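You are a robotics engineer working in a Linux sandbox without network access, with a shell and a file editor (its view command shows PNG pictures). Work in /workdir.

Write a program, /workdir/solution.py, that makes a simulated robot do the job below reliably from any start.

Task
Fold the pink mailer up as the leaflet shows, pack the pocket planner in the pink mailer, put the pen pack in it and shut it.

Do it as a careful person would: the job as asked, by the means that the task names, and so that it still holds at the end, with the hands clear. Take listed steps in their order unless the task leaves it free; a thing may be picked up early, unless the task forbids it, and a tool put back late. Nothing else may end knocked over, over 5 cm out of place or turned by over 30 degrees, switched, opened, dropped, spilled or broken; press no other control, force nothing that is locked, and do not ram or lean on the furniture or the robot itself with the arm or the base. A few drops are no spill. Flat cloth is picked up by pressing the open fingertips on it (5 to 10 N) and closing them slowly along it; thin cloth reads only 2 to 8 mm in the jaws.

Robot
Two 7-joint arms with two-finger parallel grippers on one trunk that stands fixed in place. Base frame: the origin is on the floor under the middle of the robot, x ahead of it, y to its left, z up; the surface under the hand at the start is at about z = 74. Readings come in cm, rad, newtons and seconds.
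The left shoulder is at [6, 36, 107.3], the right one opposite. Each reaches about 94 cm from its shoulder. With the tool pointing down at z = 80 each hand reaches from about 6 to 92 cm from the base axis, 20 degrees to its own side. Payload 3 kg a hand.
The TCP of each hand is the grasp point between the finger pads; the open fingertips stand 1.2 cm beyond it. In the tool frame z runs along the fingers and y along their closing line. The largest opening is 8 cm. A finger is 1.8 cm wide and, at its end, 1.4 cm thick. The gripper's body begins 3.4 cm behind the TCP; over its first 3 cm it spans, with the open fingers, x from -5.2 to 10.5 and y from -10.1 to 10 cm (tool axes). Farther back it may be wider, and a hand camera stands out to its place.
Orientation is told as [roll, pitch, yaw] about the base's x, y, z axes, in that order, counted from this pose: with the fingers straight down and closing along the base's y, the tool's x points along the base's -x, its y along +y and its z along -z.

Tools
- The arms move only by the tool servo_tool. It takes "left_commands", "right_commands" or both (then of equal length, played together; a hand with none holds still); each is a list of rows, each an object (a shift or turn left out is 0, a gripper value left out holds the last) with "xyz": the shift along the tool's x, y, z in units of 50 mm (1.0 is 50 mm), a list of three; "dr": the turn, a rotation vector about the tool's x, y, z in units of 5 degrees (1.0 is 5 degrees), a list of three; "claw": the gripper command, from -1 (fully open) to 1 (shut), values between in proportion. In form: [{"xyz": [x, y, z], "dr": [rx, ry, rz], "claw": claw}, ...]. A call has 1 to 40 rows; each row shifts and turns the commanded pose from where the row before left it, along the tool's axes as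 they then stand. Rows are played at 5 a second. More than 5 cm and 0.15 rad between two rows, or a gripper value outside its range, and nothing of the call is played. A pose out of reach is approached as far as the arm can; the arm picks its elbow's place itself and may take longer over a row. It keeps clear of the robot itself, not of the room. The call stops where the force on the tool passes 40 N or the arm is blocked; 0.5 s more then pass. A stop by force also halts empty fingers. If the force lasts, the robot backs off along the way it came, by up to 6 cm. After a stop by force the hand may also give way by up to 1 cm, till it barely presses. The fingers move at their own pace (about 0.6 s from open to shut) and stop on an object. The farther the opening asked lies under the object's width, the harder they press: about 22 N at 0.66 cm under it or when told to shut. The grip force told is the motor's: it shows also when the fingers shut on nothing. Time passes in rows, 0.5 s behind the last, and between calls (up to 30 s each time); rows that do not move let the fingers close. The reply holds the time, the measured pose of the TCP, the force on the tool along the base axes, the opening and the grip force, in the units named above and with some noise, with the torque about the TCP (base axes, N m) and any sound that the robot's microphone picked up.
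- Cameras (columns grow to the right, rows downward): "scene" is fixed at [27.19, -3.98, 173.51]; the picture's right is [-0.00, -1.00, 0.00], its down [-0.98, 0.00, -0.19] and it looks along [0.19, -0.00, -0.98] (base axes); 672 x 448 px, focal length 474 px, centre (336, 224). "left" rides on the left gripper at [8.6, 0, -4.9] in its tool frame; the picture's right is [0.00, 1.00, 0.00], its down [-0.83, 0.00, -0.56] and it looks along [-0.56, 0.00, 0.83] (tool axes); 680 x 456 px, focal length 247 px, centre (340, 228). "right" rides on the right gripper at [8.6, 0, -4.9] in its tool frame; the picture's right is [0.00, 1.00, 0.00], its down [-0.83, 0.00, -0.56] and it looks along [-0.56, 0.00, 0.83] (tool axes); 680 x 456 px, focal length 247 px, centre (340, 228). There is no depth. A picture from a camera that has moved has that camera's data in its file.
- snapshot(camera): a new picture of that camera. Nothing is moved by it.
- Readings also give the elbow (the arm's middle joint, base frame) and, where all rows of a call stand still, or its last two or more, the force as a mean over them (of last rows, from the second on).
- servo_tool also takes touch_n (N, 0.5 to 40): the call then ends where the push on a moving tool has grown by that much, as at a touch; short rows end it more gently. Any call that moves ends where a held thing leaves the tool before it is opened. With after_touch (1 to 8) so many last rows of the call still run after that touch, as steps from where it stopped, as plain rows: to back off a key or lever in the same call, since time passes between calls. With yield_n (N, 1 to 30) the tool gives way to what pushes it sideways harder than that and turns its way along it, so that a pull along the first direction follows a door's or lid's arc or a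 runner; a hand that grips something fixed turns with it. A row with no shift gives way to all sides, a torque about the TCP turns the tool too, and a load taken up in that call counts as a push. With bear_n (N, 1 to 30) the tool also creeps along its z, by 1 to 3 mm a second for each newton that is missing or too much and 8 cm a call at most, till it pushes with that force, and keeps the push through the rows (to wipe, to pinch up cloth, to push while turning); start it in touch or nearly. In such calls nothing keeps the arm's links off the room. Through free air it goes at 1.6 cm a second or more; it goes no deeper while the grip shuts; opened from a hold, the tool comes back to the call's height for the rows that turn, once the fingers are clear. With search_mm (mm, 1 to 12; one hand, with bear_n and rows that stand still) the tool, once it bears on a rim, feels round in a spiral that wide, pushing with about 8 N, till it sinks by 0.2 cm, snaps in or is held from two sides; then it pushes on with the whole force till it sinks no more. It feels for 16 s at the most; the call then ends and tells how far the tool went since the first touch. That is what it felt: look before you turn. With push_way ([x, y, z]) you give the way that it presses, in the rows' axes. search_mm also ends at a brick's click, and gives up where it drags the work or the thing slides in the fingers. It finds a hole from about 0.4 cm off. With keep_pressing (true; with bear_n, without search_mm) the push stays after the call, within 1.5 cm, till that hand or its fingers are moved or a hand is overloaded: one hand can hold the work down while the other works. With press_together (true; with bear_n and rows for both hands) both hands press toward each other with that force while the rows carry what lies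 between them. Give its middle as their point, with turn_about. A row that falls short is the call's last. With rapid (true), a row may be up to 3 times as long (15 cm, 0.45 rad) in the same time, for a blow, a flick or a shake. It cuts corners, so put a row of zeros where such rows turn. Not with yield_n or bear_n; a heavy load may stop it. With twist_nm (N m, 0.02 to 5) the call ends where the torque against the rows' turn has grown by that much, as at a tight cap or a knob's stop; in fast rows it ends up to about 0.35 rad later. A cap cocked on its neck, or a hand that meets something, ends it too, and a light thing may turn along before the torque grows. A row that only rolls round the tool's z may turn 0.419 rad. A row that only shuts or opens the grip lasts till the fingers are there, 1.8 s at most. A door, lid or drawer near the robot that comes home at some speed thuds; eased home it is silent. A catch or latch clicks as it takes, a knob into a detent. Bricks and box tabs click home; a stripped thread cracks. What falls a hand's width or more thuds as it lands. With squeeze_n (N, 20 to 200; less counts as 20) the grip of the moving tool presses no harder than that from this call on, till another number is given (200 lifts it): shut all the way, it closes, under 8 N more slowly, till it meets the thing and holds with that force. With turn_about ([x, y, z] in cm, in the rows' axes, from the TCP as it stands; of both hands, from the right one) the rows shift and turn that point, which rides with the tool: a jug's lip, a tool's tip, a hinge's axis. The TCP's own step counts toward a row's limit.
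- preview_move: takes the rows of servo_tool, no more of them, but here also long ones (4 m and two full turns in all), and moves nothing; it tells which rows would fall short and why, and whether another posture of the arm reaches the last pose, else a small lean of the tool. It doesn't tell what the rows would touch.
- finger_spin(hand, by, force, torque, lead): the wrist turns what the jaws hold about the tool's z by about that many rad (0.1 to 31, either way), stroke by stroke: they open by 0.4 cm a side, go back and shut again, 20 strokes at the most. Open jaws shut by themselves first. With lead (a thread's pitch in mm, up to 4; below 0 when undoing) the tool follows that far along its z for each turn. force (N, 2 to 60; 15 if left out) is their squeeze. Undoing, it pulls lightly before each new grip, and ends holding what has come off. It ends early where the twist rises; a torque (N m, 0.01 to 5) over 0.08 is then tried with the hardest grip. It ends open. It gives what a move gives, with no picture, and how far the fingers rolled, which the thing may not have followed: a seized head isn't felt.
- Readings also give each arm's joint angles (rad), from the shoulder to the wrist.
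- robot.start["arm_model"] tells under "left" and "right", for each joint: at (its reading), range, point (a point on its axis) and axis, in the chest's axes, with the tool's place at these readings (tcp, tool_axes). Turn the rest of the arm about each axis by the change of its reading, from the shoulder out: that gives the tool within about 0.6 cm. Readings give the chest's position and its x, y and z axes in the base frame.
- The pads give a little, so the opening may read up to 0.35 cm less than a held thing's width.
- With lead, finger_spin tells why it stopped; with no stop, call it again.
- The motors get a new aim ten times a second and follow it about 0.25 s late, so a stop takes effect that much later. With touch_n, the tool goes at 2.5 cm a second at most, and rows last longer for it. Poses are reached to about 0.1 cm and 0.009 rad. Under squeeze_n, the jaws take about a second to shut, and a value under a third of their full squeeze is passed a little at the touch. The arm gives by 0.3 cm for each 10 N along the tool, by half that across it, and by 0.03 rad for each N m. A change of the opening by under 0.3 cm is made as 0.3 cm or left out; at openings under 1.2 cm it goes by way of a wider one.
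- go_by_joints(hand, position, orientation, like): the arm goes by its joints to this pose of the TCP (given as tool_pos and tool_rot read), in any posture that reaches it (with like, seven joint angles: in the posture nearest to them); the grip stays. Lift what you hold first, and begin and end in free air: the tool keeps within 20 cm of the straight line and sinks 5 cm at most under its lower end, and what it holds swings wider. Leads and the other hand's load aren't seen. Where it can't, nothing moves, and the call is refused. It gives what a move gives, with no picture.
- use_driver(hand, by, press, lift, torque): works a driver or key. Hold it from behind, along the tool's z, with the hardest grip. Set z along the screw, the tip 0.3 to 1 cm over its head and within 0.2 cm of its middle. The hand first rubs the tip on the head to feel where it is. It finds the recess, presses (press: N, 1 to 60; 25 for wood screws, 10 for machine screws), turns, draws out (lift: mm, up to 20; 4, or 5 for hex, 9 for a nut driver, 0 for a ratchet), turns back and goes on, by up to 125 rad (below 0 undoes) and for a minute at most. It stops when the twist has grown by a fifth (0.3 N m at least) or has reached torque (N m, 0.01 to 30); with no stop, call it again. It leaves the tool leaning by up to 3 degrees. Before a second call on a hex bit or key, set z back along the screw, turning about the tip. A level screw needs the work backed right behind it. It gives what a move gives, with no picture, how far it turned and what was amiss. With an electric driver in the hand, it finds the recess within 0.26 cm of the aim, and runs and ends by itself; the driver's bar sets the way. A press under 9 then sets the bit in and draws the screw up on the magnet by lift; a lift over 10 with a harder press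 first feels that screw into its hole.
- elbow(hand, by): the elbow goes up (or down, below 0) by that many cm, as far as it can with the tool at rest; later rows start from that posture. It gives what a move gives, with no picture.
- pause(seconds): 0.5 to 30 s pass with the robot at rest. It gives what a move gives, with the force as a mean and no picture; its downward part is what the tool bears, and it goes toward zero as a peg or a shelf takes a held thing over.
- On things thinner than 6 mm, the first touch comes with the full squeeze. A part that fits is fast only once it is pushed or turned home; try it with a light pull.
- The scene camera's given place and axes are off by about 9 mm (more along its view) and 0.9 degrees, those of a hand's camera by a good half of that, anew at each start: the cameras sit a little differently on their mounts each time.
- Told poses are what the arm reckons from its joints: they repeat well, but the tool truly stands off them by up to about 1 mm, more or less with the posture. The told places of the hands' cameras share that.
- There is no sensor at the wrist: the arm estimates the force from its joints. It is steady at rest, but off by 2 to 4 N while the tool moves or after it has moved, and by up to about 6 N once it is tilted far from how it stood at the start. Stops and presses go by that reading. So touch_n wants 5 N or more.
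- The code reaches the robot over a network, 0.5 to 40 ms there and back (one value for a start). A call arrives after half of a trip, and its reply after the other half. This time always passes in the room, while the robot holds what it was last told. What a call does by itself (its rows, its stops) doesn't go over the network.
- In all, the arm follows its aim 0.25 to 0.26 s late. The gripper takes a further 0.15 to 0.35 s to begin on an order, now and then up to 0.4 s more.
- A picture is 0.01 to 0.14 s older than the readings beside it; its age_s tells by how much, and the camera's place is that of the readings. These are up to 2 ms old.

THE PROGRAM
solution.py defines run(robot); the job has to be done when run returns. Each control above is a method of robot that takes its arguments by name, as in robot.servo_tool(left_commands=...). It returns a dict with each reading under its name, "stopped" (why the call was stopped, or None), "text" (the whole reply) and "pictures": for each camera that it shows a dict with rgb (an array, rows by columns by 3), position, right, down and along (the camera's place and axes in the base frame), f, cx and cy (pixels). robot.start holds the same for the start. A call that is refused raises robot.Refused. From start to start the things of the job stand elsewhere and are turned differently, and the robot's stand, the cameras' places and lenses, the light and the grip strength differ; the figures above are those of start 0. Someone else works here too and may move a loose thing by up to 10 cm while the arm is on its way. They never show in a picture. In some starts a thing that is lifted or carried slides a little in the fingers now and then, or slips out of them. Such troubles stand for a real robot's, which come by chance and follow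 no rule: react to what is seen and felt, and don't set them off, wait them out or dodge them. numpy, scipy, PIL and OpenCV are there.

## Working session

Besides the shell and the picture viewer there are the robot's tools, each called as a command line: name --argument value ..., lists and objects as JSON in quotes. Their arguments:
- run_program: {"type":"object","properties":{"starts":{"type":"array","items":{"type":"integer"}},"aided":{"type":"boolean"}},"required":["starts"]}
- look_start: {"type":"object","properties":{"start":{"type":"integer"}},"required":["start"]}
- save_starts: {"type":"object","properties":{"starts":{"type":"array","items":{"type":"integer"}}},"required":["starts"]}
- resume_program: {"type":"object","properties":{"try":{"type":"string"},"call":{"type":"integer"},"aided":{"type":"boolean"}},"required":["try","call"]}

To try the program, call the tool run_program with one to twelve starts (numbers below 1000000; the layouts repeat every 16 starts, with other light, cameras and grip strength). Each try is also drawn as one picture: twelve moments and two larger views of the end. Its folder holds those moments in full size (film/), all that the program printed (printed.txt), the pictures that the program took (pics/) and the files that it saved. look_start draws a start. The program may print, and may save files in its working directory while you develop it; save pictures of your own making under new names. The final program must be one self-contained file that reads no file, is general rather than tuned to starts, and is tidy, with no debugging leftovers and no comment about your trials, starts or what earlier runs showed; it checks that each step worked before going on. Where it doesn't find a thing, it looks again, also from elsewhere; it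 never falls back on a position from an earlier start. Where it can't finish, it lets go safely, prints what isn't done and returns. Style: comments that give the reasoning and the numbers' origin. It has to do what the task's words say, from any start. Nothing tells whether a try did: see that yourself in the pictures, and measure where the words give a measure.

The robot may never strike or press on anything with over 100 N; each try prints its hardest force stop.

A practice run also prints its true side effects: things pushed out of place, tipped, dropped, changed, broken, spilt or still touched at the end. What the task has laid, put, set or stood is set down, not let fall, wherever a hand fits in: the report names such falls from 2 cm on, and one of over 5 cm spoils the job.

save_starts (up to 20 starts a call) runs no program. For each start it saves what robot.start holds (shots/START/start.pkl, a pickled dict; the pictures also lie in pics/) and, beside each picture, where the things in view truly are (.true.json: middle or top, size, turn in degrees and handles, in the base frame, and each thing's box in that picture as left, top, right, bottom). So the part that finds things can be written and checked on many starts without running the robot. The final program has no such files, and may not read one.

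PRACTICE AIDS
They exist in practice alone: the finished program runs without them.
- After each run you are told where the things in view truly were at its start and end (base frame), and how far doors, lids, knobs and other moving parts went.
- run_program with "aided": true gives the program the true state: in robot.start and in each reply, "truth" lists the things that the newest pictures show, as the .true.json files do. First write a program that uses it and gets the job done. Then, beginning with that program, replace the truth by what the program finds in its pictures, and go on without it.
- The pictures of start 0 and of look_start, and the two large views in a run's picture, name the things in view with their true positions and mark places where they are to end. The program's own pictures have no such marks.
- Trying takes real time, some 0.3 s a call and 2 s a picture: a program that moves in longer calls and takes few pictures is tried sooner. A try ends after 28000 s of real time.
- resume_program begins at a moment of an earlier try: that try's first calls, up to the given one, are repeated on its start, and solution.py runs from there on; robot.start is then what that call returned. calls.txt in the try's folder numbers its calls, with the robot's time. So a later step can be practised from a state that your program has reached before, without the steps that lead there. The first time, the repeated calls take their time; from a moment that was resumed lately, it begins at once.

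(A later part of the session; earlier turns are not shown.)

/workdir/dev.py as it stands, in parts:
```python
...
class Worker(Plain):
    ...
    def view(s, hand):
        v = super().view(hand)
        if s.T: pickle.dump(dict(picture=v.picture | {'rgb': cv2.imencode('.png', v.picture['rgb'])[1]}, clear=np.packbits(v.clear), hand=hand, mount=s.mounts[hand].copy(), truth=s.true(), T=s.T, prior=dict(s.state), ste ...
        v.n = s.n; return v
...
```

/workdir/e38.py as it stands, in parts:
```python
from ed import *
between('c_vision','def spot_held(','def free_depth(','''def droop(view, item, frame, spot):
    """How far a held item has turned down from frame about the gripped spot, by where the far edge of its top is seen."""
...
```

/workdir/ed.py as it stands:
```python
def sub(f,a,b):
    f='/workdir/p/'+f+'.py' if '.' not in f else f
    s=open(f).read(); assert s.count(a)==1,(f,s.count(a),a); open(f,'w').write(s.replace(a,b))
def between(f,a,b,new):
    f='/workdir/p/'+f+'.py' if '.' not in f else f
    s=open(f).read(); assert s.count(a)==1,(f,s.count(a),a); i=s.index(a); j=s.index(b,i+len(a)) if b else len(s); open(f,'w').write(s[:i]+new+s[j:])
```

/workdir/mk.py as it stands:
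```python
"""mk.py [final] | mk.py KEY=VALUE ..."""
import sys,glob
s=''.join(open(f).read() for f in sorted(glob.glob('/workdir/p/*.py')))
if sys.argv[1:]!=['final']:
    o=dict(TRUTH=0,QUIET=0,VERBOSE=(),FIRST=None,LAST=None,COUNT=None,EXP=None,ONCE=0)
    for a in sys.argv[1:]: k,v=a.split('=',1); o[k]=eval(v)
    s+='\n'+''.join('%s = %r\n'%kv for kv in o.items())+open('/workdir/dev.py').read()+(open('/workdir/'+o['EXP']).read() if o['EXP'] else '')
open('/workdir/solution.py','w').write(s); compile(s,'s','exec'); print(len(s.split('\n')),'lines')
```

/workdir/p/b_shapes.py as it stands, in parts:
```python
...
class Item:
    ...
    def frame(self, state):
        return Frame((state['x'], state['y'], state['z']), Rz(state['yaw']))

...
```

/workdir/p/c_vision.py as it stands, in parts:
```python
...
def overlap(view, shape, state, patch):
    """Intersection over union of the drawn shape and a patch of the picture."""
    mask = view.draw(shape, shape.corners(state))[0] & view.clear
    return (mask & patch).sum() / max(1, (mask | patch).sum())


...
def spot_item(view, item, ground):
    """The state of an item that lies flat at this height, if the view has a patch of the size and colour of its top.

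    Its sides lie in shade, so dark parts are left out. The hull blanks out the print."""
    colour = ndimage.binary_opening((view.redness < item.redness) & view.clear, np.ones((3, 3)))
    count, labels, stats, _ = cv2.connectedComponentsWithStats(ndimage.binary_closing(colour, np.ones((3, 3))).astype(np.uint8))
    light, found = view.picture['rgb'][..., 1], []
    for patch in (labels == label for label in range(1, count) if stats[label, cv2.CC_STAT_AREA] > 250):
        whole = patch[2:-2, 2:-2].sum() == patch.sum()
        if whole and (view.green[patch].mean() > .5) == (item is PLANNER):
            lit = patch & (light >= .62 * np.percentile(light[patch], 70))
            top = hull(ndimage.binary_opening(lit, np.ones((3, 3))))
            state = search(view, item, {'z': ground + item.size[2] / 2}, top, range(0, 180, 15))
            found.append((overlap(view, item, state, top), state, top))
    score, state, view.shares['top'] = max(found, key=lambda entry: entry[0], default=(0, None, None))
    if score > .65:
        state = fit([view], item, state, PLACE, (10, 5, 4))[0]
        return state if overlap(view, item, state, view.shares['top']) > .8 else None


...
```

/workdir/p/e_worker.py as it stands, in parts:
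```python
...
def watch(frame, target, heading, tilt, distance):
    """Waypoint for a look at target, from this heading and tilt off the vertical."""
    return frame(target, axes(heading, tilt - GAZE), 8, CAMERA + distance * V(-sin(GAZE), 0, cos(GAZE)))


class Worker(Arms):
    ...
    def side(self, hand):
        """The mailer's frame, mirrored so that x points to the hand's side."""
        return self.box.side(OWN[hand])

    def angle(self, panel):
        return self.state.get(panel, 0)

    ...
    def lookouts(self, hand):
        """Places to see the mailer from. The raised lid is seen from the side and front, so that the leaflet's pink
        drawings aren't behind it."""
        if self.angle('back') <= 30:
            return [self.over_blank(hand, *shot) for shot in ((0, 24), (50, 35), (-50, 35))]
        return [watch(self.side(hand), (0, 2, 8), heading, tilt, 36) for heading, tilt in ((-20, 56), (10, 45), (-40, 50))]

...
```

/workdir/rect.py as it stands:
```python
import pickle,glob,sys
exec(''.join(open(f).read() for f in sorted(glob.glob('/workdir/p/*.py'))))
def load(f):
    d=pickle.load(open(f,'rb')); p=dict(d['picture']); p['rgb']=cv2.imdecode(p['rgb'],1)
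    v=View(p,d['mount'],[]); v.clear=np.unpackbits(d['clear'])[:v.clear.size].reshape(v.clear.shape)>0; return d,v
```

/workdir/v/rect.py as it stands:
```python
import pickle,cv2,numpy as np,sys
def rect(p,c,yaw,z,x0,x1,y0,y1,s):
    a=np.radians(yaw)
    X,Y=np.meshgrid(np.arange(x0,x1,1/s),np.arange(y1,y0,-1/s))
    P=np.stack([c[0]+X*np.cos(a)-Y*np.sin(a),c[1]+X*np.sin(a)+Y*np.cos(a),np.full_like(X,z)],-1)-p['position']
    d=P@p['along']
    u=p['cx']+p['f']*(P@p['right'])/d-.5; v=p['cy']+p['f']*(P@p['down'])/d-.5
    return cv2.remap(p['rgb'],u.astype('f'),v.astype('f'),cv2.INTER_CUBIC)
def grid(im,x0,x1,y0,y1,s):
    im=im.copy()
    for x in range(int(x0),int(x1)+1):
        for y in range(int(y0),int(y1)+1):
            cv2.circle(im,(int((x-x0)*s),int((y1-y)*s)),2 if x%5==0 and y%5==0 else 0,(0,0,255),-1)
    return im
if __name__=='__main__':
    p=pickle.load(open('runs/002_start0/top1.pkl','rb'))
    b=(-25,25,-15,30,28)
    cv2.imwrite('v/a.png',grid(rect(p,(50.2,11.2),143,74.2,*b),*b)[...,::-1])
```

```bash
cd /workdir; grep -v "^   #" runs/103*/trace.txt | cut -c1-200; grep -E "^   #.* I " runs/103*/trace.txt | sed -E 's/L\[[^]]*\] F\[[^]]*\] g[0-9.]* //' | cut -c1-150
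```

```text
resumed /workdir/runs/097_start98/bot342.pkl 13
folding the tuck #343-369 
  item 375 pocket planner None
  item 378 pocket planner [ 0.1  0.4 -0. ] -0
  item 381 pocket planner [-0.   0.4 -0. ] -0
  item 383 pocket planner [-0.   0.4 -0. ] -0
  droop 390 0
  item 398 pocket planner [-0.1  0.2  0. ] -0
packing the pocket planner #370-398 
   pocket planner [-0.53  0.47  1.1 ] -1 t0 pen pack [-33.94   0.64   1.2 ] -37 t0
  item 404 pen pack [-35.3  66.2   1.6] 35
  item 407 pen pack [ 0.1  0.4 -0. ] -0
  item 410 pen pack [ 0.   0.4 -0. ] -0
  item 412 pen pack [ 0.   0.4 -0. ] -0
  droop 419 0
  item 427 pen pack [-0.1  0.2  0. ] 0
packing the pen pack #399-427 
   pocket planner [-0.54  0.48  1.1 ] -1 t0 pen pack [0.07 0.86 2.8 ] -2 t0
raising the lid #428-451 
  look 475 True [-0.08  0.12  0.05] L 84/90
shutting the lid #452-475 
Trouble while shutting the lid: lid stands at 84 degrees.
  look 479 True [-0.09  0.12  0.06] L 84/90
  look 496 True [-0.08  0.13  0.04] L 84/91
shutting the lid #476-496 
Trouble while shutting the lid: lid stands at 84 degrees.
  look 500 True [-0.08  0.13  0.05] L 84/91
  look 517 True [-0.09  0.13  0.08] L 84/91
shutting the lid #497-517 
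Trouble while shutting the lid: lid stands at 84 degrees.
  look 521 True [-0.09  0.14  0.08] L 83/91
  look 538 True [-0.07  0.15  0.  ] L 84/92
shutting the lid #518-538 
Trouble while shutting the lid: lid stands at 84 degrees.
Not done: shutting the lid.
   #382 R[-31.6 11.0 6.2] F[-0 1 2] g8.00 M[-0.1 -0.2 0.1] 0 t0 f+=90 b+=90 I [-28.7   8.9   1.2] -32 t0 hand [-1.9 -0.2  7.1]
   #384 R[-31.5 10.9 3.7] F[-0 0 2] g8.00 M[-0.1 -0.2 0.1] 0 t0  I [-28.7   8.9   1.2] -32 t0 hand [-2.6 -0.2  4.6]
   #385 R[-31.5 11.0 1.2] F[0 1 3] g8.00 M[-0.1 -0.2 0.1] 0 t0  I [-28.7   8.9   1.2] -32 t0 hand [-3.3 -0.2  2.3]
   #386 R[-31.5 11.0 1.3] F[1 1 3] g5.54 M[-0.1 -0.2 0.1] 0 t0  I [-28.6   9.    1.2] -33 t0 hand [-3.4 -0.1  2.3]
   #387 R[-22.7 -4.6 12.2] F[0 1 0] g5.54 M[-0.1 -0.2 0.1] 0 t0  I [-19.3  -4.7  11.1] -2 t19 hand [-3.4 -0.1  2.3]
   #391 R[-3.5 0.5 9.3] F[-1 1 1] g5.54 M[0.1 -0.2 0.1] 0 t0 b-=90 I [-0.1  0.4  8.2] -1 t19 hand [-3.4 -0.1  2.3]
   #392 R[-3.6 0.4 4.2] F[1 -0 1] g5.54 M[0.1 -0.2 0.1] 0 t0  I [-0.2  0.4  3.1] -1 t19 hand [-3.4 -0.1  2.3]
   #393 R[-3.6 0.4 4.2] F[1 -0 2] g6.36 M[0.1 -0.2 0.1] 0 t0  I [-0.5  0.5  1.1] -1 t0 hand [-3.1 -0.2  4.3]
   #394 R[-5.6 0.4 18.2] F[1 0 1] g6.36 M[0.1 -0.2 0.1] 0 t0  I [-0.5  0.5  1.1] -1 t0 hand [-5.1 -2.  18.2]
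   #397 R[-2.1 -0.6 23.4] F[0 0 0] g8.00 M[0.1 -0.2 0.1] 0 t0  I [-0.5  0.5  1.1] -1 t0 hand [-3.3  0.7 23.4]
   #409 R[-36.3 2.6 13.1] F[1 1 1] g6.59 M[-0.1 -0.2 0.1] 0 t0  I [-34.1   0.7   1.2] -37 t0 hand [-2.8 -0.2 13.2]
   #411 R[-36.3 2.7 6.1] F[1 0 2] g6.59 M[-0.1 -0.2 0.1] 0 t0  I [-34.1   0.7   1.2] -37 t0 hand [-3.  -0.3  6.1]
   #413 R[-36.3 2.6 3.6] F[0 1 1] g6.59 M[-0.1 -0.2 0.1] 0 t0  I [-34.1   0.7   1.2] -37 t0 hand [-3.  -0.2  3.6]
   #414 R[-36.4 2.6 1.1] F[1 -1 1] g6.59 M[-0.1 -0.2 0.1] 0 t0  I [-34.1   0.7   1.2] -37 t0 hand [-3.  -0.2  1.1]
   #415 R[-36.4 2.7 1.1] F[1 -1 1] g4.06 M[-0.1 -0.2 0.1] 0 t0  I [-34.    0.8   1.3] -38 t0 hand [-3.  -0.1  1. ]
   #416 R[-22.0 -4.1 11.5] F[-0 1 1] g4.06 M[-0.1 -0.2 0.1] 0 t0  I [-18.9  -4.3  11.7] -2 t13 hand [-3.  -0.1  1. ]
   #420 R[-3.0 0.9 8.6] F[0 2 1] g4.06 M[0.0 -0.2 0.1] 0 t0  I [0.1 0.8 8.7] -2 t13 hand [-3.  -0.1  1.1]
   #421 R[-3.0 0.8 3.5] F[0 1 1] g4.06 M[0.0 -0.2 0.1] 0 t0  I [0.1 0.7 3.6] -2 t13 hand [-3.  -0.1  1.1]
   #422 R[-3.0 0.8 3.5] F[0 1 1] g4.95 M[0.0 -0.2 0.1] 0 t0  I [0.1 0.9 2.8] -2 t0 hand [-3.  -0.1  1.9]
   #423 R[-5.0 0.8 17.4] F[0 1 0] g4.95 M[0.0 -0.2 0.1] 0 t0  I [0.1 0.9 2.8] -2 t0 hand [-5.  -3.4 15.5]
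   #426 R[-2.0 -0.6 23.5] F[-0 1 -0] g7.96 M[0.0 -0.2 0.1] 0 t0  I [0.1 0.9 2.8] -2 t0 hand [-3.9  0.9 21.7]
```

View /workdir/runs/103_start98/film.png

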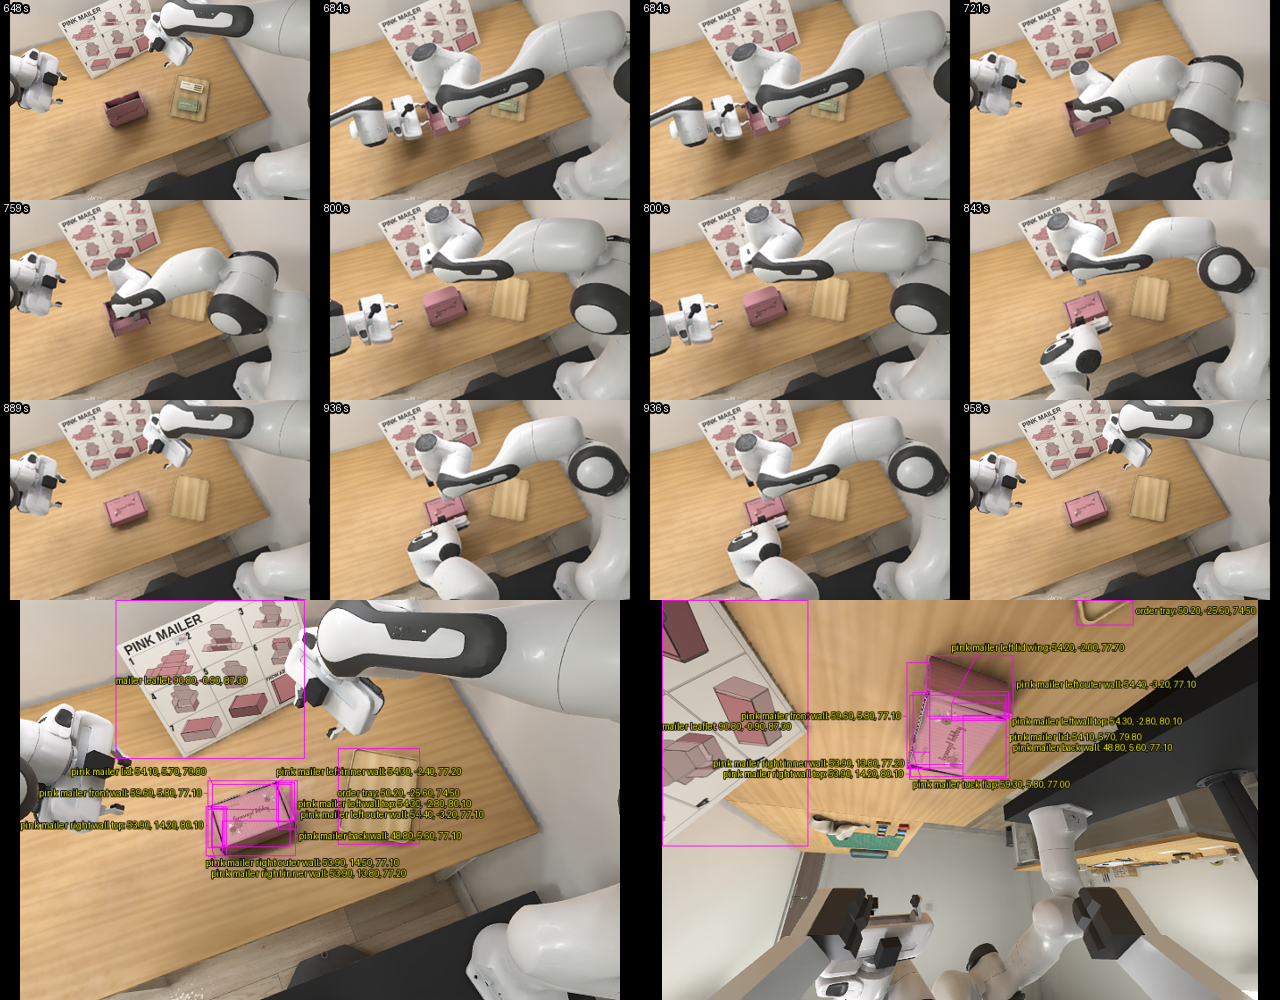

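```bash
cd /workdir; cat > e39.py <<'EOF'
from ed import *
sub('e_worker',"""        drawings aren't behind it.\"\"\"
""","""        drawings aren't behind it. Only a low view shows whether a shut lid is level with the walls.\"\"\"
""")
sub('e_worker',"""        return [watch(self.side(hand), (0, 2, 8), heading""","""        if self.angle('lid') > 75 and hand == 'left':
            return [watch(self.box, (0, 0, 6), heading, 72, 32) for heading in (25, 0, 45)]
        return [watch(self.side(hand), (0, 2, 8), heading""")
sub('c_vision',"""            found.append((overlap(view, item, state, top), state, top))
""","""            if np.linalg.norm(item.frame(state).origin - view.picture['position']) < 50:     # farther off, anything fits
                found.append((overlap(view, item, state, top), state, top))
""")
EOF
python e39.py; python mk.py TRUTH=2 QUIET=0 "VERBOSE=('',)"; sed -n 76,400p p/f_walls.py
```

```text
1575 lines
def lay_out(bot):
    for _ in range(6):
        bot.park('right')
        bot.look('left', panels=['front', 'back'])
        turn = wrap(FLAT_YAW - bot.state['yaw'])
        if bot.angle('back') > 30 or abs(turn) < 6 and np.linalg.norm(bot.box.origin - flat_site(bot, FLAT_YAW).origin) < 2.5:
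            return
        slide_blank(bot, turn)
    raise Trouble('the blank does not come to the site')


def hold_down(bot, spot, lean, force):
    """The open right hand presses the blank on the table, leaning away from where the left one works."""
    tool, place = axes(90, lean), V(*spot, BOARD + .9 * sin(lean))
    bot.move('right', bot.box(place + V(0, 0, 8), tool, 6))
    bot.press('right', lambda up: bot.box(place + V(0, 0, up), tool), force)


def lift_edge(bot):
    """Gets a finger under the front wall. One finger presses against the cut edge, which is all that friction needs to
    raise it by a centimetre. The hand then swivels, so that the other finger comes under the wall and takes it on."""
    hinge, width, bite, gap = bot.box.child((0, -END, 0)), 5.75, .4, 6.5
    pusher, lifter = TOE - V(0, gap / 2 + .7, 0), TOE + V(0, gap / 2 + .7, -.55)

    def at(finger, angle, radius, up, roll, swivel, lean=-12):
        place = V(-finger[1], -radius * cos(angle), radius * sin(angle) + up)
        return hinge(place, Rz(swivel) @ Ry(-roll) @ axes(-90, lean), gap, finger)

    first, radius, sag = np.degrees(.95 / width), width, 0
    if bot.angle('front') > first + 2:      # it stands high enough already
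        bot.move('left', *[at(lifter, first, width + 2, up, 4, -2) for up in (5, 0)])
    else:
        bot.move('left', *[at(pusher, 0, width + .6, up, -4, 6) for up in (3, .5)])
        bot.move('left', at(pusher, 0, width + .6, -.1, -4, 6), at(pusher, 0, width - bite, -.05, -4, 6), step=.25)
        bot.move('left', *[at(pusher, 8 * t, width - bite, 0, 5 * t - 4, 6) for t in (.25, .5, .75, 1)])
        # Where the finger has come to tells the edge's true radius, and how far the arm sags under its load.
        reached = hinge.local(bot.tip('left', pusher))
        radius, sag = np.hypot(*reached[1:]) - bite - .08, (width - bite) * sin(8) - reached[2]
        bot.move('left', *[at(pusher, first, radius, sag, 4, swivel) for swivel in (6, 3, 1, -1)])
    way = []
    for angle in span(first, 55, 2.5):
        fade = np.interp(angle, (30, 50), (1, 0))
        way.append(at(lifter, angle, radius + np.interp(angle, (25, 45), (-.15, .15)), sag * fade, 4 * fade,
                      np.interp(angle, (first, first + 6), (-2, -6)) * fade, np.interp(angle, (20, 55), (-12, 40))))
    bot.move('left', *way, turn=5.2)


def raise_front(bot):
    def behind_wall(first, last):
        return [bot.box((0, -END - 4.8 * cos(a) - HALF * sin(a), HALF + 4.8 * sin(a) - HALF * cos(a)), axes(-90, 40), None, TOE)
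                for a in span(first, last, 5)]

    lay_out(bot)
    if bot.angle('front') > 58 or bot.angle('back') > 30:
        return
    bot.travel('left', bot.box((0, -20, 15), axes(-90), 6.5))
    bot.travel('right', bot.box((0, 10, 15), axes(90)))
    bot.confirm('left')
    hold_down(bot, (0, 2.5), 22, 28)
    bot.confirm('left')
    lift_edge(bot)
    bot.move('left', *behind_wall(60, 125))
    bot.pause(3)
    bot.move('left', *behind_wall(120, 65), bot.box((0, -6, 9), axes(-90, 20)), bot.box((0, -14, 16), axes(-90)))
    bot.move('right', bot.shifted('right', 1.5), bot.shifted('right', 8), bot.box((0, 10, 15), axes(90)), step=2)
    bot.park('right')
    bot.state['front'] = 75
    bot.look('left', panels=['front'])
    expect(bot, 'front', 58, 100)


# ---------------------------------------------------------------- holding the mailer by its front wall

def on_wall(side, gap=None, out=0, wall=90, lean=25, height=3.25):
    """The grip on the front wall: off its middle and leaning outward, which leaves the other side to the other hand."""
    tool = axes(0, lean)
    return side.child((5, -END, HALF), Rx(90 - wall))(V(0, 0, height) - out * tool[:, 2], tool, gap)


def check_board(bot, hand):
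    if not BOARD - .15 < bot.gap(hand) < BOARD + .2:
        raise Trouble(f'the {hand} hand does not hold the board')


def pinch(bot, hand):
    bot.move(hand, bot.shifted(hand, gap=0), hold=3)
    check_board(bot, hand)


def let_go(bot):
    hand, bot.holder = bot.holder, None
    bot.move(hand, bot.shifted(hand, gap=2.5), hold=1, loose=True)
    bot.move(hand, bot.shifted(hand, back=6), (bot.side(hand).point((19, -6, 16)), bot.aim[hand][1], None))


def take_hold(bot, hand):
    """This hand grips the front wall, and then the other one lets go of it."""
    if bot.holder == hand:
        return
    bot.look(hand, *[OTHER[hand]] * (not bot.holder), panels=['back', 'lid', *['front'] * (not bot.holder)])
    side, wall = bot.side(hand), bot.angle('front')
    bot.travel(hand, on_wall(side, 2.5 if bot.holder else 4, 16, wall), out=True)
    bot.move(hand, on_wall(side, None, 0, wall), step=2.5)
    pinch(bot, hand)
    if bot.holder:
        let_go(bot)
    bot.holder = hand
    bot.move(hand, on_wall(side))
    bot.state['front'] = 90


def carry(bot, place, yaw):
    """The holder slides the mailer to another place."""
    start, (tcp, tool) = bot.box, bot.aim[bot.holder]
    first, goal = V(*[bot.state[key] for key in PLACE]), V(*place, yaw)
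    goal[2] = first[2] + wrap(yaw - first[2])
    way = []
    for t, up in [(t, .4) for t in span(0, 1, .2)] + [(1, 0)]:
        frame = on_table(*(first + (goal - first) * t))
        way.append((frame.point(start.local(tcp) + V(0, 0, up)), frame.matrix @ start.matrix.T @ tool, None))
    bot.move(bot.holder, *way, step=2.5)
    check_board(bot, bot.holder)
    bot.state.update(zip(PLACE, goal))


def raise_back(bot):
    """The right hand holds the lid down while the left one swings the floor up by the front wall, and on over the back
    wall once the right hand has gone. When the floor comes down again, back wall and lid rise."""
    def swung(back, front, slack, gap=None, out=0):
        # slack keeps the grip a little inside its circle, so that it doesn't drag the lid from under the right hand
        floor = box.child((0, END, HALF), Rx(-back)).child((0, slack - END, -HALF))
        return on_wall(floor, gap, out, front, 13, 2.5)

    def swing(*keys):
        bot.move('left', *[swung(*key) for key in blend(keys, 5)])
        check_board(bot, 'left')

    raise_front(bot)    # only looks, unless a failed swing has left the front wall too flat to grip
    if bot.angle('back') > 30:
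        return
    front = bot.angle('front')
    bot.travel('right', bot.box((3, 25, 15), axes(90)))
    box = bot.box
    bot.travel('left', swung(0, front, 0, 4, 8))
    bot.confirm('right')
    box = bot.box
    bot.move('left', swung(0, front, 0))
    pinch(bot, 'left')
    bot.holder = 'left'
    hold_down(bot, (1, 20.7), 20, 25)
    # The front wall folds out as the floor rises, so that the hand stays above the table and within reach.
    swing((0, front, 0), (10, 75, .3), (25, 70, .35), (45, 45, .3), (65, 10, .25), (95, -20, .25))
    bot.move('right', box((1, 21.5, 3.5), axes(90, 20)), box((1, 45, 14), axes(90, 20)))
    swing((95, -20, .25), (115, -10, .3), (137, -5, .35))
    bot.pause(8)
    swing((137, -5, .35), (100, 0, .1), (80, 15, 0), (40, 55, 0), (0, 90, 0))
    bot.state.update(front=90, back=70)
    carry(bot, site(bot, 21, 3), WALL_YAW)
    bot.look('right', panels=['back', 'lid'])
    expect(bot, 'back', 30, 100)


def crease_walls(bot):
    """Both walls still lean out, and so the corners of their ears would stick up and jam the side walls. The right hand
    pins the mailer by its flat side, and the left one pushes each wall far enough over to stay upright."""
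    def pinning(up):
        return bot.side('right')((18.5, 0, BOARD + .9 * sin(10) + up), axes(0, 10), 7)

    def pushing(end, y, z, lean):
        return bot.box((-2.5, end * y, z), axes(90 * end, lean), 6, TOE)

    def behind(end, angle, radius, lean):
        # While the front wall lies flatter than the finger leans, the finger's side takes it by the edge.
        below = 1.2 * (angle < 90 - lean and end < 0)
        return pushing(end, END + (radius + below) * cos(angle) + HALF * sin(angle) - below * sin(lean),
                       HALF + (radius + below) * sin(angle) - HALF * cos(angle) - below * cos(lean), lean)

    if not bot.holder:
        bot.look(*HANDS, panels=['front', 'back', 'lid'])
    bot.travel('right', pinning(12), out=True)
    bot.press('right', pinning, 27)
    if bot.holder:
        let_go(bot)
    # At first the hand's body pushes the lid; the fingers take over low down before the lid's own crease would give.
    clear = END + 21.7 * cos(min(bot.angle('back'), 85)) + 3.8
    bot.travel('left', bot.box((14, 4, 27), axes(45), 6))
    bot.travel('left', pushing(1, clear, 24, 25))
    bot.move('left', pushing(1, clear, 8, 25))
    way = [behind(1, *key) for key in blend([(85, 7.5, 25), (105, 7.5, 25), (130, 5.5, 22), (150, 5, 12)], 5)]
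    bot.move('left', *way, step=1.5)
    bot.pause(5)
    bot.move('left', *way[::-1], pushing(1, 12, 8, 25), step=1)
    bot.move('left', pushing(1, 12, 26, 25))
    bot.travel('left', pushing(-1, 11, 25, 10), out=True)
    way = [behind(-1, angle, 4.55, np.interp(angle, (80, 130), (10, 30))) for angle in span(20, 150, 5)]
    bot.move('left', *way)
    bot.pause(5)
    bot.move('left', *way[:9:-1], pushing(-1, 9, 14, 10), bot.box((22, -8, 16), axes(-90, 10)))
    bot.move('right', pinning(1.5), pinning(12), step=2)
    bot.state.update({(ear, s): -8 for ear in ('front ear', 'back ear') for s in (1, -1)}, front=84, back=86)
    bot.look(*HANDS, panels=['front', 'back', 'lid'])
    expect(bot, 'front', 76, 105)
    expect(bot, 'back', 78, 100)


def ready(bot, hand, *panels):
    """Before this hand works on its side: the other one holds the mailer at the site, and it has been looked at."""
    take_hold(bot, OTHER[hand])
    bot.look(hand, panels=['back', 'lid', *panels])
    if np.linalg.norm(bot.box.origin[:2] - site(bot, 21, 3)) > 2 or abs(wrap(bot.state['yaw'] - WALL_YAW)) > 4:
        bot.park(hand)
        carry(bot, site(bot, 21, 3), WALL_YAW)
        bot.look(hand, panels=['back', 'lid', *panels])
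    return bot.side(hand)


# ---------------------------------------------------------------- ears and side walls

def fold_ear(bot, hand, end):
    """The open hand's inner finger sweeps the ear (end: -1 front, 1 back) round; the other one passes outside the box.
    The lid's wing is right above a back ear, so there the hand reaches in from the side and then leans away from it."""
    def behind(angle, out=0):
        heading = np.interp(angle, (-25, 15, 55), (0, -40, -90)) if end > 0 else -90
        tool = axes(heading, np.interp(angle, (50, 90), (35, 31)) if end > 0 else 0)
        along, inward = V(cos(angle), -end * sin(angle), 0), V(-sin(angle), -end * cos(angle), 0)
        clear = HALF + .9 * abs(sin(angle + heading)) + .7 * abs(cos(angle + heading))
        radius = np.interp(angle, (30, 90), (4, 3.7))
        return side(V(EAR_X, hinge, 2.8) + radius * along - clear * inward - out * tool[:, 2], tool, 8, V(0, 4.7, 0))

    wall = 'back' if end > 0 else 'front'
    ear = wall + ' ear', OWN[hand]
    side = ready(bot, hand, ear)
    hinge = end * (END + 2.8 / np.tan(np.radians(bot.angle(wall))))     # at the fingers' height
    first = -32 if end > 0 else max(bot.angle(ear), -5) - 15
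    bot.travel(hand, behind(first, 11), out=True)
    bot.move(hand, *[behind(angle) for angle in span(first, 160, 7.5)])
    bot.pause(2)
    bot.move(hand, *[behind(angle) for angle in span(160, 62, 7.5)])
    bot.move(hand, bot.shifted(hand, up=8))
    bot.state[ear] = 90
    bot.look(hand, panels=['back', 'lid', ear])
    expect(bot, ear, 70, 115)


def right_back_wall(bot, hand, side):
    """Folding the ears has pushed the back wall out, so that their corners stick up where the side wall's top is to lie.
    A finger draws the ear forward and down by its top edge, which is 5.6 high when the wall is upright."""
    way = [side((EAR_X, y, z), axes(-90, 35), 8, V(.9, 4.7, 0)) for y, z in ((2, 12), (3.6, 7.5), (3.6, 5.6), (2.6, 5), (2.1, 4.9))]
    bot.travel(hand, way[0], out=True)
    bot.move(hand, *way[1:], step=1)
    bot.pause(5)
    bot.move(hand, bot.shifted(hand, up=2), side((21, -2, 13), axes(-90, 20)))


def on_inner(outer, roll, radius):
    """Point on the inner wall's outer face; roll is the sum of the two creases at the side wall's top."""
    def toward(angle):
        return V(cos(angle), 0, sin(angle))

    return V(SIDE, 0, HALF) + WALL * toward(outer) + ROLL * toward(outer + roll / 2) + radius * toward(outer + roll) \
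        + HALF * toward(outer + roll - 90)


def roll_side(bot, hand):
    """The holder tips the mailer so that a finger gets under the side's end. The finger lifts the side up and over the ears.
    Then one finger stays behind the outer wall, and the other one pushes the inner wall down and draws it in."""
    def tipped(angle):
        return side.child((-rest, 0, 0), Ry(-angle)).child((rest, 0, 0))

    def finger(frame, place, lean, gap, edge=1.4):
        return frame(place, axes(-90 + .5 * max(lean - 10, 0), lean, 0), gap, V(0, gap / 2 + edge, 0))

    side, holder, reach = ready(bot, hand), OTHER[hand], 21.07
    first = not bot.angle(('outer', OWN[holder]))
    if first:
        right_back_wall(bot, hand, side)
    rest = SIDE + (WALL if first else HALF)     # the crease that the tipped mailer rests on
    tip = np.degrees(7 / (reach + rest))
    end = side.local(tipped(tip).point((reach, 0, 0)))
    bot.travel(hand, finger(side, end + V(2.5, 0, 9), 35, 0), out=True)
    bot.go({holder: [on_wall(tipped(tip).side(-1))], hand: [finger(side, end + V(2.5, 0, 5), 35, 0)]})
    check_board(bot, holder)
    bot.move(hand, finger(side, end + V(1.5, 0, -2.2), 35, 0), finger(side, end + V(-.9, 0, -2.2), 35, 0), step=1)
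    keys = blend([(tip, 5, 0), (tip / 2, 25, 8), (0, 50, 20), (0, 75, 35)], 5)
    bot.go({holder: [on_wall(tipped(angle).side(-1)) for angle, _, _ in keys],
            hand: [finger(tipped(angle), on_inner(outer, roll, 4.4), np.interp(outer, (40, 75), (35, 10)), 0) for angle, outer, roll in keys]})
    bot.move(hand, *[finger(side, on_inner(outer, roll, 4.4), lean, gap)
                     for outer, roll, lean, gap in blend([(75, 35, 10, 0), (90, 50, 0, 6), (90, 90, 0, 7)], 5)])
    if hand == 'right':
        bot.elbow_out(hand)
    way = []
    for down in span(0, 60, 7.5):
        place = on_inner(90, 90 + down, np.interp(down, (0, 30, 60), (3.4, 4.2, 3.7)))
        way.append(finger(side, place, 0, np.interp(down, (0, 45, 60), (7, 10.3 - place[0], 9.8 - place[0])) if down else 7, 0))
    bot.move(hand, *way[:5], step=.5)
    bot.move(hand, *way[5:], step=.5)
    check_board(bot, holder)
    latch_side(bot, hand, side)


def latch_side(bot, hand, side):
    """With the fingers astride the side wall, they pinch the inner wall in and the palm presses the top down, till both
    tabs have clicked into their slots."""
    def at(x, height, gap=None):
        return side((x, 0, height), axes(-90), gap)

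    def work(*way, **options):
        bot.move(hand, *way, loose=True, **options)

    middle, goal = SIDE - ROLL / 2, bot.clicks + 2
    work(at(7.9, 2.8, 3.6), at(7.9, 2.7, 3), at(7.9, 2.6, 2.3), step=.3, hold=1)
    for low in (.9, .8, *[.7] * 7):
        work(at(8.3, 2.2, 1.5), at(middle, 2.2, .9), step=.15, hold=4)
        work(at(middle, low), step=.3, hold=5)
        work(at(middle, low, 1.6), hold=3)
        work(at(middle, low - .1), hold=3)
        work(at(middle, 2.3, 2.3), step=.4)
        if bot.clicks >= goal:
            break
    bot.move(hand, at(middle, 9))
    bot.travel(hand, side((21, -5, 16), axes(-90)))
    bot.state.update({(panel, OWN[hand]): 90 for panel in ('outer', 'top', 'inner')}, back=89)
    if bot.clicks < goal:
        raise Trouble('the tabs have not clicked')
```

resume_program --try "097_start97" --call 431 --aided true

```text
start 97: the program ran to its end; ended at 909 s after 74 calls; force stops 0; side effects: none; picture: runs/104_start97/film.png
truly, at the start (base frame, cm): pink mailer middle [54.0, 7.7, 74.1], turned 6.0 degrees; pocket planner middle [54.4, -24.8, 75.2], turned -108.0 degrees; pink mailer inside top [54.0, 8.1, 74.3], turned 6.0 degrees; pen pack middle [63.6, -28.1, 75.2], turned -113.0 degrees; order tray middle [58.9, -26.4, 74.5], turned -110.0 degrees; pink mailer right back ear middle [63.9, 17.1, 74.1], turned to 0.0 degrees (shut 90.0, open 0.0); pink mailer right wall top middle [69.0, 9.4, 74.1], turned to 0.0 degrees (shut 90.0, open 0.0); pink mailer right outer wall middle [65.8, 9.1, 74.1], turned to -0.0 degrees (shut 90.0, open 0.0); pink mailer right inner wall middle [72.2, 9.8, 74.1], turned to 0.0 degrees (shut 90.0, open 0.0); pink mailer right lid wing middle [62.0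, 25.3, 74.1], turned to 0.0 degrees (shut 90.0, open 0.0); pink mailer back wall middle [53.1, 16.1, 74.1], turned to -0.0 degrees (shut 90.0, open 0.0); pink mailer right front ear middle [65.7, 0.8, 74.1], turned to -0.0 degrees (shut 90.0, open 0.0); pink mailer lid middle [52.2, 24.2, 74.1], turned to -0.0 degrees (shut 90.0, open 0.0); pink mailer front wall middle [54.9, -0.5, 74.1], turned to 0.0 degrees (shut 90.0, open 0.0); pink mailer tuck flap middle [51.3, 32.0, 74.1], turned to -0.0 degrees (shut 90.0, open 0.0); pink mailer left back ear middle [42.3, 14.7, 74.1], turned to 0.0 degrees (shut 90.0, open 0.0)
truly, at the end (base frame, cm): order tray middle [58.9, -26.4, 74.5], turned -110.0 degrees; pink mailer left wall top middle [56.2, -3.5, 80.1], turned to 88.4 degrees (shut 90.0, open 0.0); pink mailer left outer wall middle [56.2, -3.8, 77.1], turned to 89.5 degrees (shut 90.0, open 0.0); pink mailer left lid wing middle [56.1, -2.7, 77.7], turned to 89.0 degrees (shut 90.0, open 0.0); pink mailer left inner wall middle [56.2, -3.1, 77.2], turned to 90.9 degrees (shut 90.0, open 0.0); pink mailer right wall top middle [56.1, 13.6, 80.0], turned to 94.9 degrees (shut 90.0, open 0.0); pink mailer right outer wall middle [56.1, 13.9, 77.1], turned to 89.6 degrees (shut 90.0, open 0.0); pink mailer right lid wing middle [56.0, 12.8, 77.7], turned to 87.9 degrees (shut 90.0, open 0.0); pink mailer right inner wall middle [56.1, 13.2, 77.1], turned to 85.4 degrees (shut 90.0, open 0.0); pink mailer lid middle [56.1, 5.1, 79.9], turned to 91.1 degrees (shut 90.0, open 0.0)
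truly, parts that move: pink mailer right back ear turns from 90 (shut) to 0 (open) degrees: 0 at the start, 0 to 89.5 on the way, 89.5 at the end; pink mailer right wall top turns from 90 (shut) to 0 (open) degrees: 0 at the start, 0 to 95.2 on the way, 94.9 at the end; pink mailer right outer wall turns from 90 (shut) to 0 (open) degrees: -0 at the start, -0 to 90.4 on the way, 89.6 at the end; pink mailer right inner wall turns from 90 (shut) to 0 (open) degrees: 0 at the start, 0 to 90.2 on the way, 85.4 at the end; pink mailer right lid wing turns from 90 (shut) to 0 (open) degrees: 0 at the start, 0 to 97.1 on the way, 87.9 at the end; pink mailer back wall turns from 90 (shut) to 0 (open) degrees: -0 at the start, -0 to 91.3 on the way, 91 at the end; pink mailer right front ear turns from 90 (shut) to 0 (open) degrees: -0 at the start, -0 to 89.5 on the way, 89.5 at the end; pink mailer lid turns from 90 (shut) to 0 (open) degrees: -0 at the start, -50.9 to 91.1 on the way, 91.1 at the end
The mailer is folded, packed and shut.
```

```bash
cd /workdir; grep -v "^   #" runs/104*/trace.txt | cut -c1-200; python ov3.py 104 $(ls runs/104*/look* | tail -1 | sed 's/.*look//; s/.pkl//'); cat ov3.py | head -12
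```

```text
resumed /workdir/runs/097_start97/bot431.pkl 16
  MOVED 448 pocket planner [53.4, 3.7, 75.1] [57.0, 2.2, 75.1]
  MOVED 448 pen pack [52.9, 4.3, 76.8] [56.2, 2.7, 76.8]
raising the lid #432-457 
  look 462 True [-0.27  0.13 -0.11]
shutting the lid #458-497 
The mailer is folded, packed and shut.
0.8853868194842407 {'x': np.float64(56.04085873981116), 'y': np.float64(5.092065961269207), 'yaw': np.float64(90.95966613301455), 'lid': np.float64(91.47528021258321), 'tuck': np.float64(85.5187474361301), ('wing', 1): np.float64(83.65255912643188), ('wing', -1): np.float64(89.79795724475433), 'back': 89, 'front': 90, ('front ear', -1): np.float64(94.07066090568209), ('back ear', -1): np.float64(92.88691585941292), ('front ear', 1): np.float64(91.92609962368374), ('back ear', 1): np.float64(90.20657563330009), ('outer', 1): 90, ('top', 1): 90, ('inner', 1): 90, ('outer', -1): 90, ('top', -1): 90, ('inner', -1): 90}
185 185 1.230367660522448
152 158 0.9346215724945247
"""ov3.py RUN look : the fit's outline points: green close, red far, blue not found"""
exec(open('rect.py').read())
d=glob.glob('runs/%s*'%sys.argv[1])[0]; ims=[]
for n in sys.argv[2:]:
  L=pickle.load(open(d+'/look%s.pkl'%n,'rb')); vs=[load(d+'/view%03d.pkl'%k)[1] for k in L['views']]
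  st,ag=fit_mailer(vs,dict(L['prior']),L['panels']); print(ag,st); C=MAILER.corners(st)
  for v in vs:
    im=v.picture['rgb'].copy(); K=1.6; im=cv2.resize(im,None,fx=K,fy=K,interpolation=cv2.INTER_CUBIC)
    mask=v.draw(MAILER,C)[0]; cv2.drawContours(im,[((c+.5)*K).astype(np.int32) for c in cv2.findContours(mask.astype(np.uint8),cv2.RETR_LIST,1)[0]],-1,(0,0,255),1)
    m=v.edges(MAILER,C,4); p=v.project(m[0]@C); g=((m[2]-p)*m[1]).sum(1); print(len(g),m[3],np.median(g))
    for a,x in zip(p,g): cv2.circle(im,tuple(((a+.5)*K).astype(int)),2,(0,255,0) if abs(x-np.median(g))<2 else (255,0,0),-1)
    P=v.project(C); c=(P.min(0)+P.max(0))/2; x0=int(np.clip(c[0]-130,0,420)*K); ims.append(im[:640,x0:x0+416])
```

View /workdir/v/a.png

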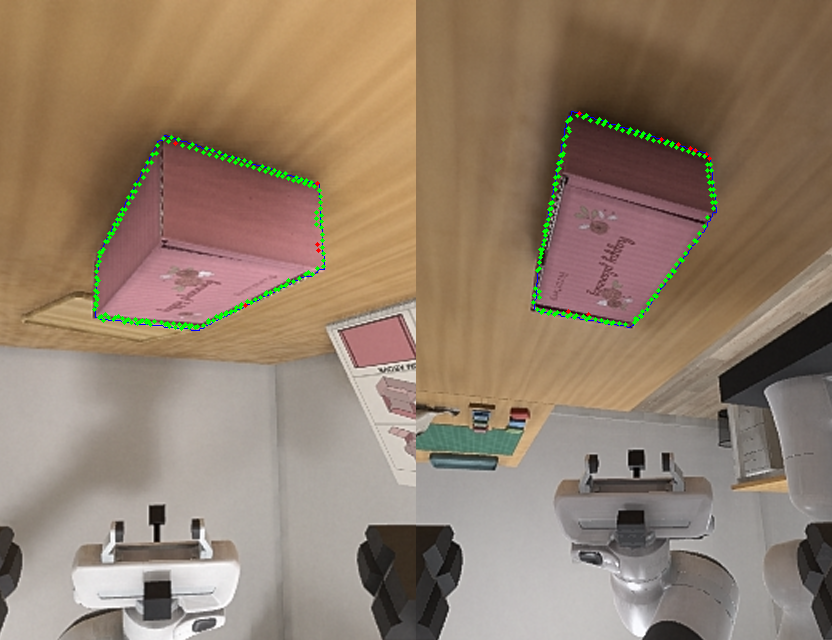

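```bash
cd /workdir; sed -n 2,42p runs/104*/trace.txt | cut -c1-170
```

```text
   #434 L[18.1 -4.6 27.5] F[3 -2 -1] g8.00 R[-18.1 -4.6 27.5] F[1 1 -1] g7.96 M[-0.1 -0.1 0.1] 1 t0 W-=88 T-=89 T=66 L=-51 I-=91 O-=90 W+=83 B=89 F=90 T+=89 I+=90 b+=90 f
   #438 L[17.2 -0.0 16.1] F[4 -2 -1] g6.19 R[-18.1 -4.4 27.5] F[0 -0 0] g7.96 M[-0.1 -0.1 0.1] 0 t0 b-=90
   #439 L[8.2 0.0 10.0] F[5 -1 -2] g6.19 R[-18.1 -4.4 27.5] F[0 -2 1] g7.96 M[-0.1 -0.1 0.1] 0 t0 
   #440 L[8.2 0.0 7.8] F[5 -2 -2] g6.19 R[-18.1 -4.4 27.5] F[-1 -0 0] g7.96 M[-0.1 -0.1 0.1] 0 t0 
   #441 L[8.2 0.0 6.9] F[5 -2 1] g6.19 R[-18.1 -4.4 27.5] F[-1 -0 0] g7.96 M[-0.1 -0.1 0.1] 0 t0 
   #442 L[8.2 -0.0 6.9] F[5 -2 10] g6.19 R[-18.1 -4.4 27.5] F[-1 -0 0] g7.96 M[-0.1 -0.1 0.1] 0 t0 
   #443 L[8.1 -0.0 6.8] F[5 -2 17] g6.19 R[-18.1 -4.4 27.5] F[-1 -0 0] g7.96 M[-0.1 -0.1 0.1] 0 t0 
   #444 L[8.1 -0.0 6.8] F[5 -2 17] g6.19 R[-18.1 -4.4 27.5] F[-1 -0 0] g7.96 M[-0.1 -0.1 0.1] 0 t0 
   #445 L[8.1 0.0 6.8] F[5 -2 20] g6.19 R[-18.1 -4.4 27.5] F[-1 0 0] g7.96 M[-0.1 -0.1 0.1] 0 t0 
   #447 L[8.1 -0.0 6.9] F[5 -1 20] g6.19 R[-3.0 16.2 20.7] F[2 0 0] g0.00 M[-0.1 -0.1 0.1] 0 t0 
  MOVED 448 pocket planner [53.4, 3.7, 75.1] [57.0, 2.2, 75.1]
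  MOVED 448 pen pack [52.9, 4.3, 76.8] [56.2, 2.7, 76.8]
   #448 L[8.3 -0.2 6.5] F[6 -3 10] g6.22 R[-2.9 -1.0 10.9] F[-1 7 17] g0.00 M[-1.2 -4.4 0.1] 25 t0 L=27 T+=95 I+=85
   #450 L[8.3 -0.2 6.5] F[7 -2 10] g6.22 R[-8.0 -8.0 22.0] F[1 1 0] g0.00 M[-1.2 -4.4 0.1] 25 t0 L=6
   #451 L[17.2 -0.0 16.0] F[5 -1 -4] g6.19 R[-8.0 -8.0 22.0] F[1 -0 0] g0.00 M[-1.2 -4.4 0.1] 25 t0 
   #453 L[18.1 -4.6 27.5] F[2 -2 -1] g8.00 R[-8.0 -8.0 22.0] F[1 -1 -0] g0.00 M[-1.2 -4.4 0.1] 25 t0 
   #455 L[18.1 -4.6 27.5] F[1 -2 1] g8.00 R[-18.1 -4.6 27.5] F[1 -0 0] g7.96 M[-1.2 -4.4 0.1] 25 t0 
raising the lid #432-457 
  look 462 True [-0.27  0.13 -0.11]
   #464 L[15.8 0.0 15.6] F[3 -3 -0] g6.00 R[-18.2 -4.8 27.5] F[1 0 1] g7.96 M[-0.2 -0.2 0.1] 1 t0 
   #466 L[15.8 0.0 15.6] F[3 -3 -2] g6.00 R[-15.8 -0.0 15.6] F[2 1 0] g5.96 M[-0.2 -0.2 0.1] 1 t0 
   #467 L[11.3 0.0 3.6] F[2 -1 -1] g6.00 R[-11.3 -0.0 3.6] F[-0 1 1] g5.96 M[-0.2 -0.2 0.1] 1 t0 
   #468 L[9.8 0.0 3.6] F[4 -2 -1] g6.00 R[-9.8 -0.0 3.7] F[-4 -0 1] g5.96 M[-0.0 -0.2 0.1] -0 t0 W-=98 W+=97
   #469 L[12.3 -1.7 3.6] F[3 -3 -2] g6.00 R[-5.8 5.7 3.6] F[-1 0 0] g5.96 M[2.8 0.9 0.2] -22 t0 L=0
   #470 L[13.7 -2.2 3.6] F[2 -1 -2] g6.00 R[-7.1 6.3 3.6] F[1 -1 1] g5.96 M[2.8 0.9 0.1] -22 t0 W-=88 W+=84
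   #471 L[17.9 -4.0 15.7] F[2 -3 -1] g6.00 R[-11.3 8.0 15.6] F[1 -1 1] g5.96 M[2.8 0.9 0.1] -22 t0 
   #473 L[18.2 -4.6 27.5] F[2 -2 -1] g8.00 R[-15.8 -0.0 15.6] F[1 -1 -0] g5.96 M[0.0 -1.2 0.1] 0 t0 
   #475 L[18.2 -4.6 27.5] F[2 -3 -2] g8.00 R[-18.1 -4.6 27.5] F[2 -0 0] g7.96 M[0.0 -1.2 0.1] 0 t0 
   #480 L[2.6 7.7 4.5] F[1 -2 -2] g8.00 R[-18.4 -3.5 27.5] F[2 0 -0] g7.96 M[-0.2 -0.2 0.1] -0 t0 
   #481 L[2.6 6.3 4.6] F[1 -2 -2] g8.00 R[-18.4 -3.5 27.5] F[1 0 -0] g7.96 M[-0.2 -0.2 0.1] -0 t0 
   #484 L[2.6 6.3 4.6] F[2 -2 -1] g8.00 R[-2.5 3.4 27.9] F[-1 -1 -3] g5.46 M[-0.2 -0.2 0.1] -0 t0 
   #485 L[2.6 6.3 4.6] F[2 -2 -1] g8.00 R[-2.5 3.4 21.9] F[1 1 -0] g5.46 M[-0.2 -0.2 0.1] -0 t0 
   #486 L[2.6 6.3 4.6] F[0 -1 -1] g8.00 R[-2.5 -0.9 9.6] F[-1 -2 3] g5.50 M[-0.1 0.0 0.1] -0 t0 T=115 L=45 W+=88
   #487 L[2.6 6.3 4.6] F[0 -1 -0] g8.00 R[-2.5 -2.0 7.3] F[-1 -3 7] g5.58 M[-0.1 0.0 0.2] -0 t0 T=108 L=73
   #488 L[2.6 6.3 4.6] F[0 -1 -0] g8.00 R[-2.5 -5.4 8.7] F[1 -1 1] g5.46 M[-0.1 -0.1 0.1] 1 t0 T=103
   #489 L[2.6 6.3 4.6] F[0 -1 -0] g8.00 R[-2.5 -5.9 6.0] F[1 -2 2] g5.44 M[-0.1 -0.2 0.1] 1 t0 T=89 L=91
   #491 L[2.6 6.3 4.5] F[1 -2 -0] g8.00 R[-2.4 -11.3 18.2] F[1 -1 -1] g5.46 M[-0.1 -0.2 0.1] 1 t0 
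   #492 L[2.6 10.3 14.5] F[0 -3 -2] g8.00 R[-2.5 -11.3 18.2] F[1 0 -1] g5.46 M[-0.1 -0.2 0.1] 1 t0 
   #495 L[18.3 8.5 18.2] F[3 -1 -4] g8.00 R[-18.1 -4.6 27.5] F[3 1 -0] g7.96 M[-0.1 -0.2 0.1] 1 t0 
shutting the lid #458-497 
The mailer is folded, packed and shut.
```

```bash
cd /workdir; for d in runs/097_*; do echo -n "${d:9}: "; f=$d/trace.txt; [ -f $f ] || f=$d/printed.txt; grep -E "^(bending|creasing the wings|folding the tuck|packing|raising the lid|shutting)" $f | sed -E 's/^([a-z]+) the ([a-z]+)[a-z ]*#[0-9-]+/\1-\2/' | tr '\n' ';' | cut -c1-400; echo; done; grep -n "W[+-]=" runs/103*/trace.txt | sed -E 's/L\[.*M\[/M[/' | cut -c1-120
```

```text
start100: bending-wings W-=61 W+=59;creasing-wings W-=85 W+=88;folding-tuck L=-51 T=66;packing-pocket T-=94 I-=86;packing-pocket ;packing-pocket ;

start101: bending-wings W+=61 W-=60;creasing-wings W+=85 W-=88;folding-tuck L=-51 T=66;packing-pocket ;packing-pen ;raising-lid B=91 T+=95 L=6 I+=86;raising-lid ;raising-lid ;

start102: bending-wings W+=60 W-=60;creasing-wings W+=88 W-=86;folding-tuck L=-51 T=66;packing-pocket T-=94 I-=86;packing-pocket L=-48;packing-pocket ;

start103: 
start96: bending-wings W+=60 W-=60;creasing-wings W+=87 W-=86;folding-tuck L=-51 T=66;packing-pocket T-=93 I-=86 W-=90;packing-pocket W-=86;packing-pocket ;

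start97: bending-wings W+=61 W-=59;creasing-wings W+=84 W-=88;folding-tuck L=-51 T=66;packing-pocket ;packing-pen ;raising-lid T+=95 I+=85 B=91 L=6;shutting-lid W+=88 L=91 T=89;shutting-lid ;shutting-lid ;

start98: bending-wings W-=59 W+=61;creasing-wings W-=86 W+=87;folding-tuck L=-6 T=55;folding-tuck ;folding-tuck ;

start99: 
2:   #348 M[-0.2 -0.2 0.1] 0 t0 W+=87 W-=86 T+=89 T-=89 O+=90 I+=90 O-=90 I-=91 F=90 B=90
75:   #464 M[-0.1 0.0 0.1] -1 t0 W-=88 T=104 L=73
```

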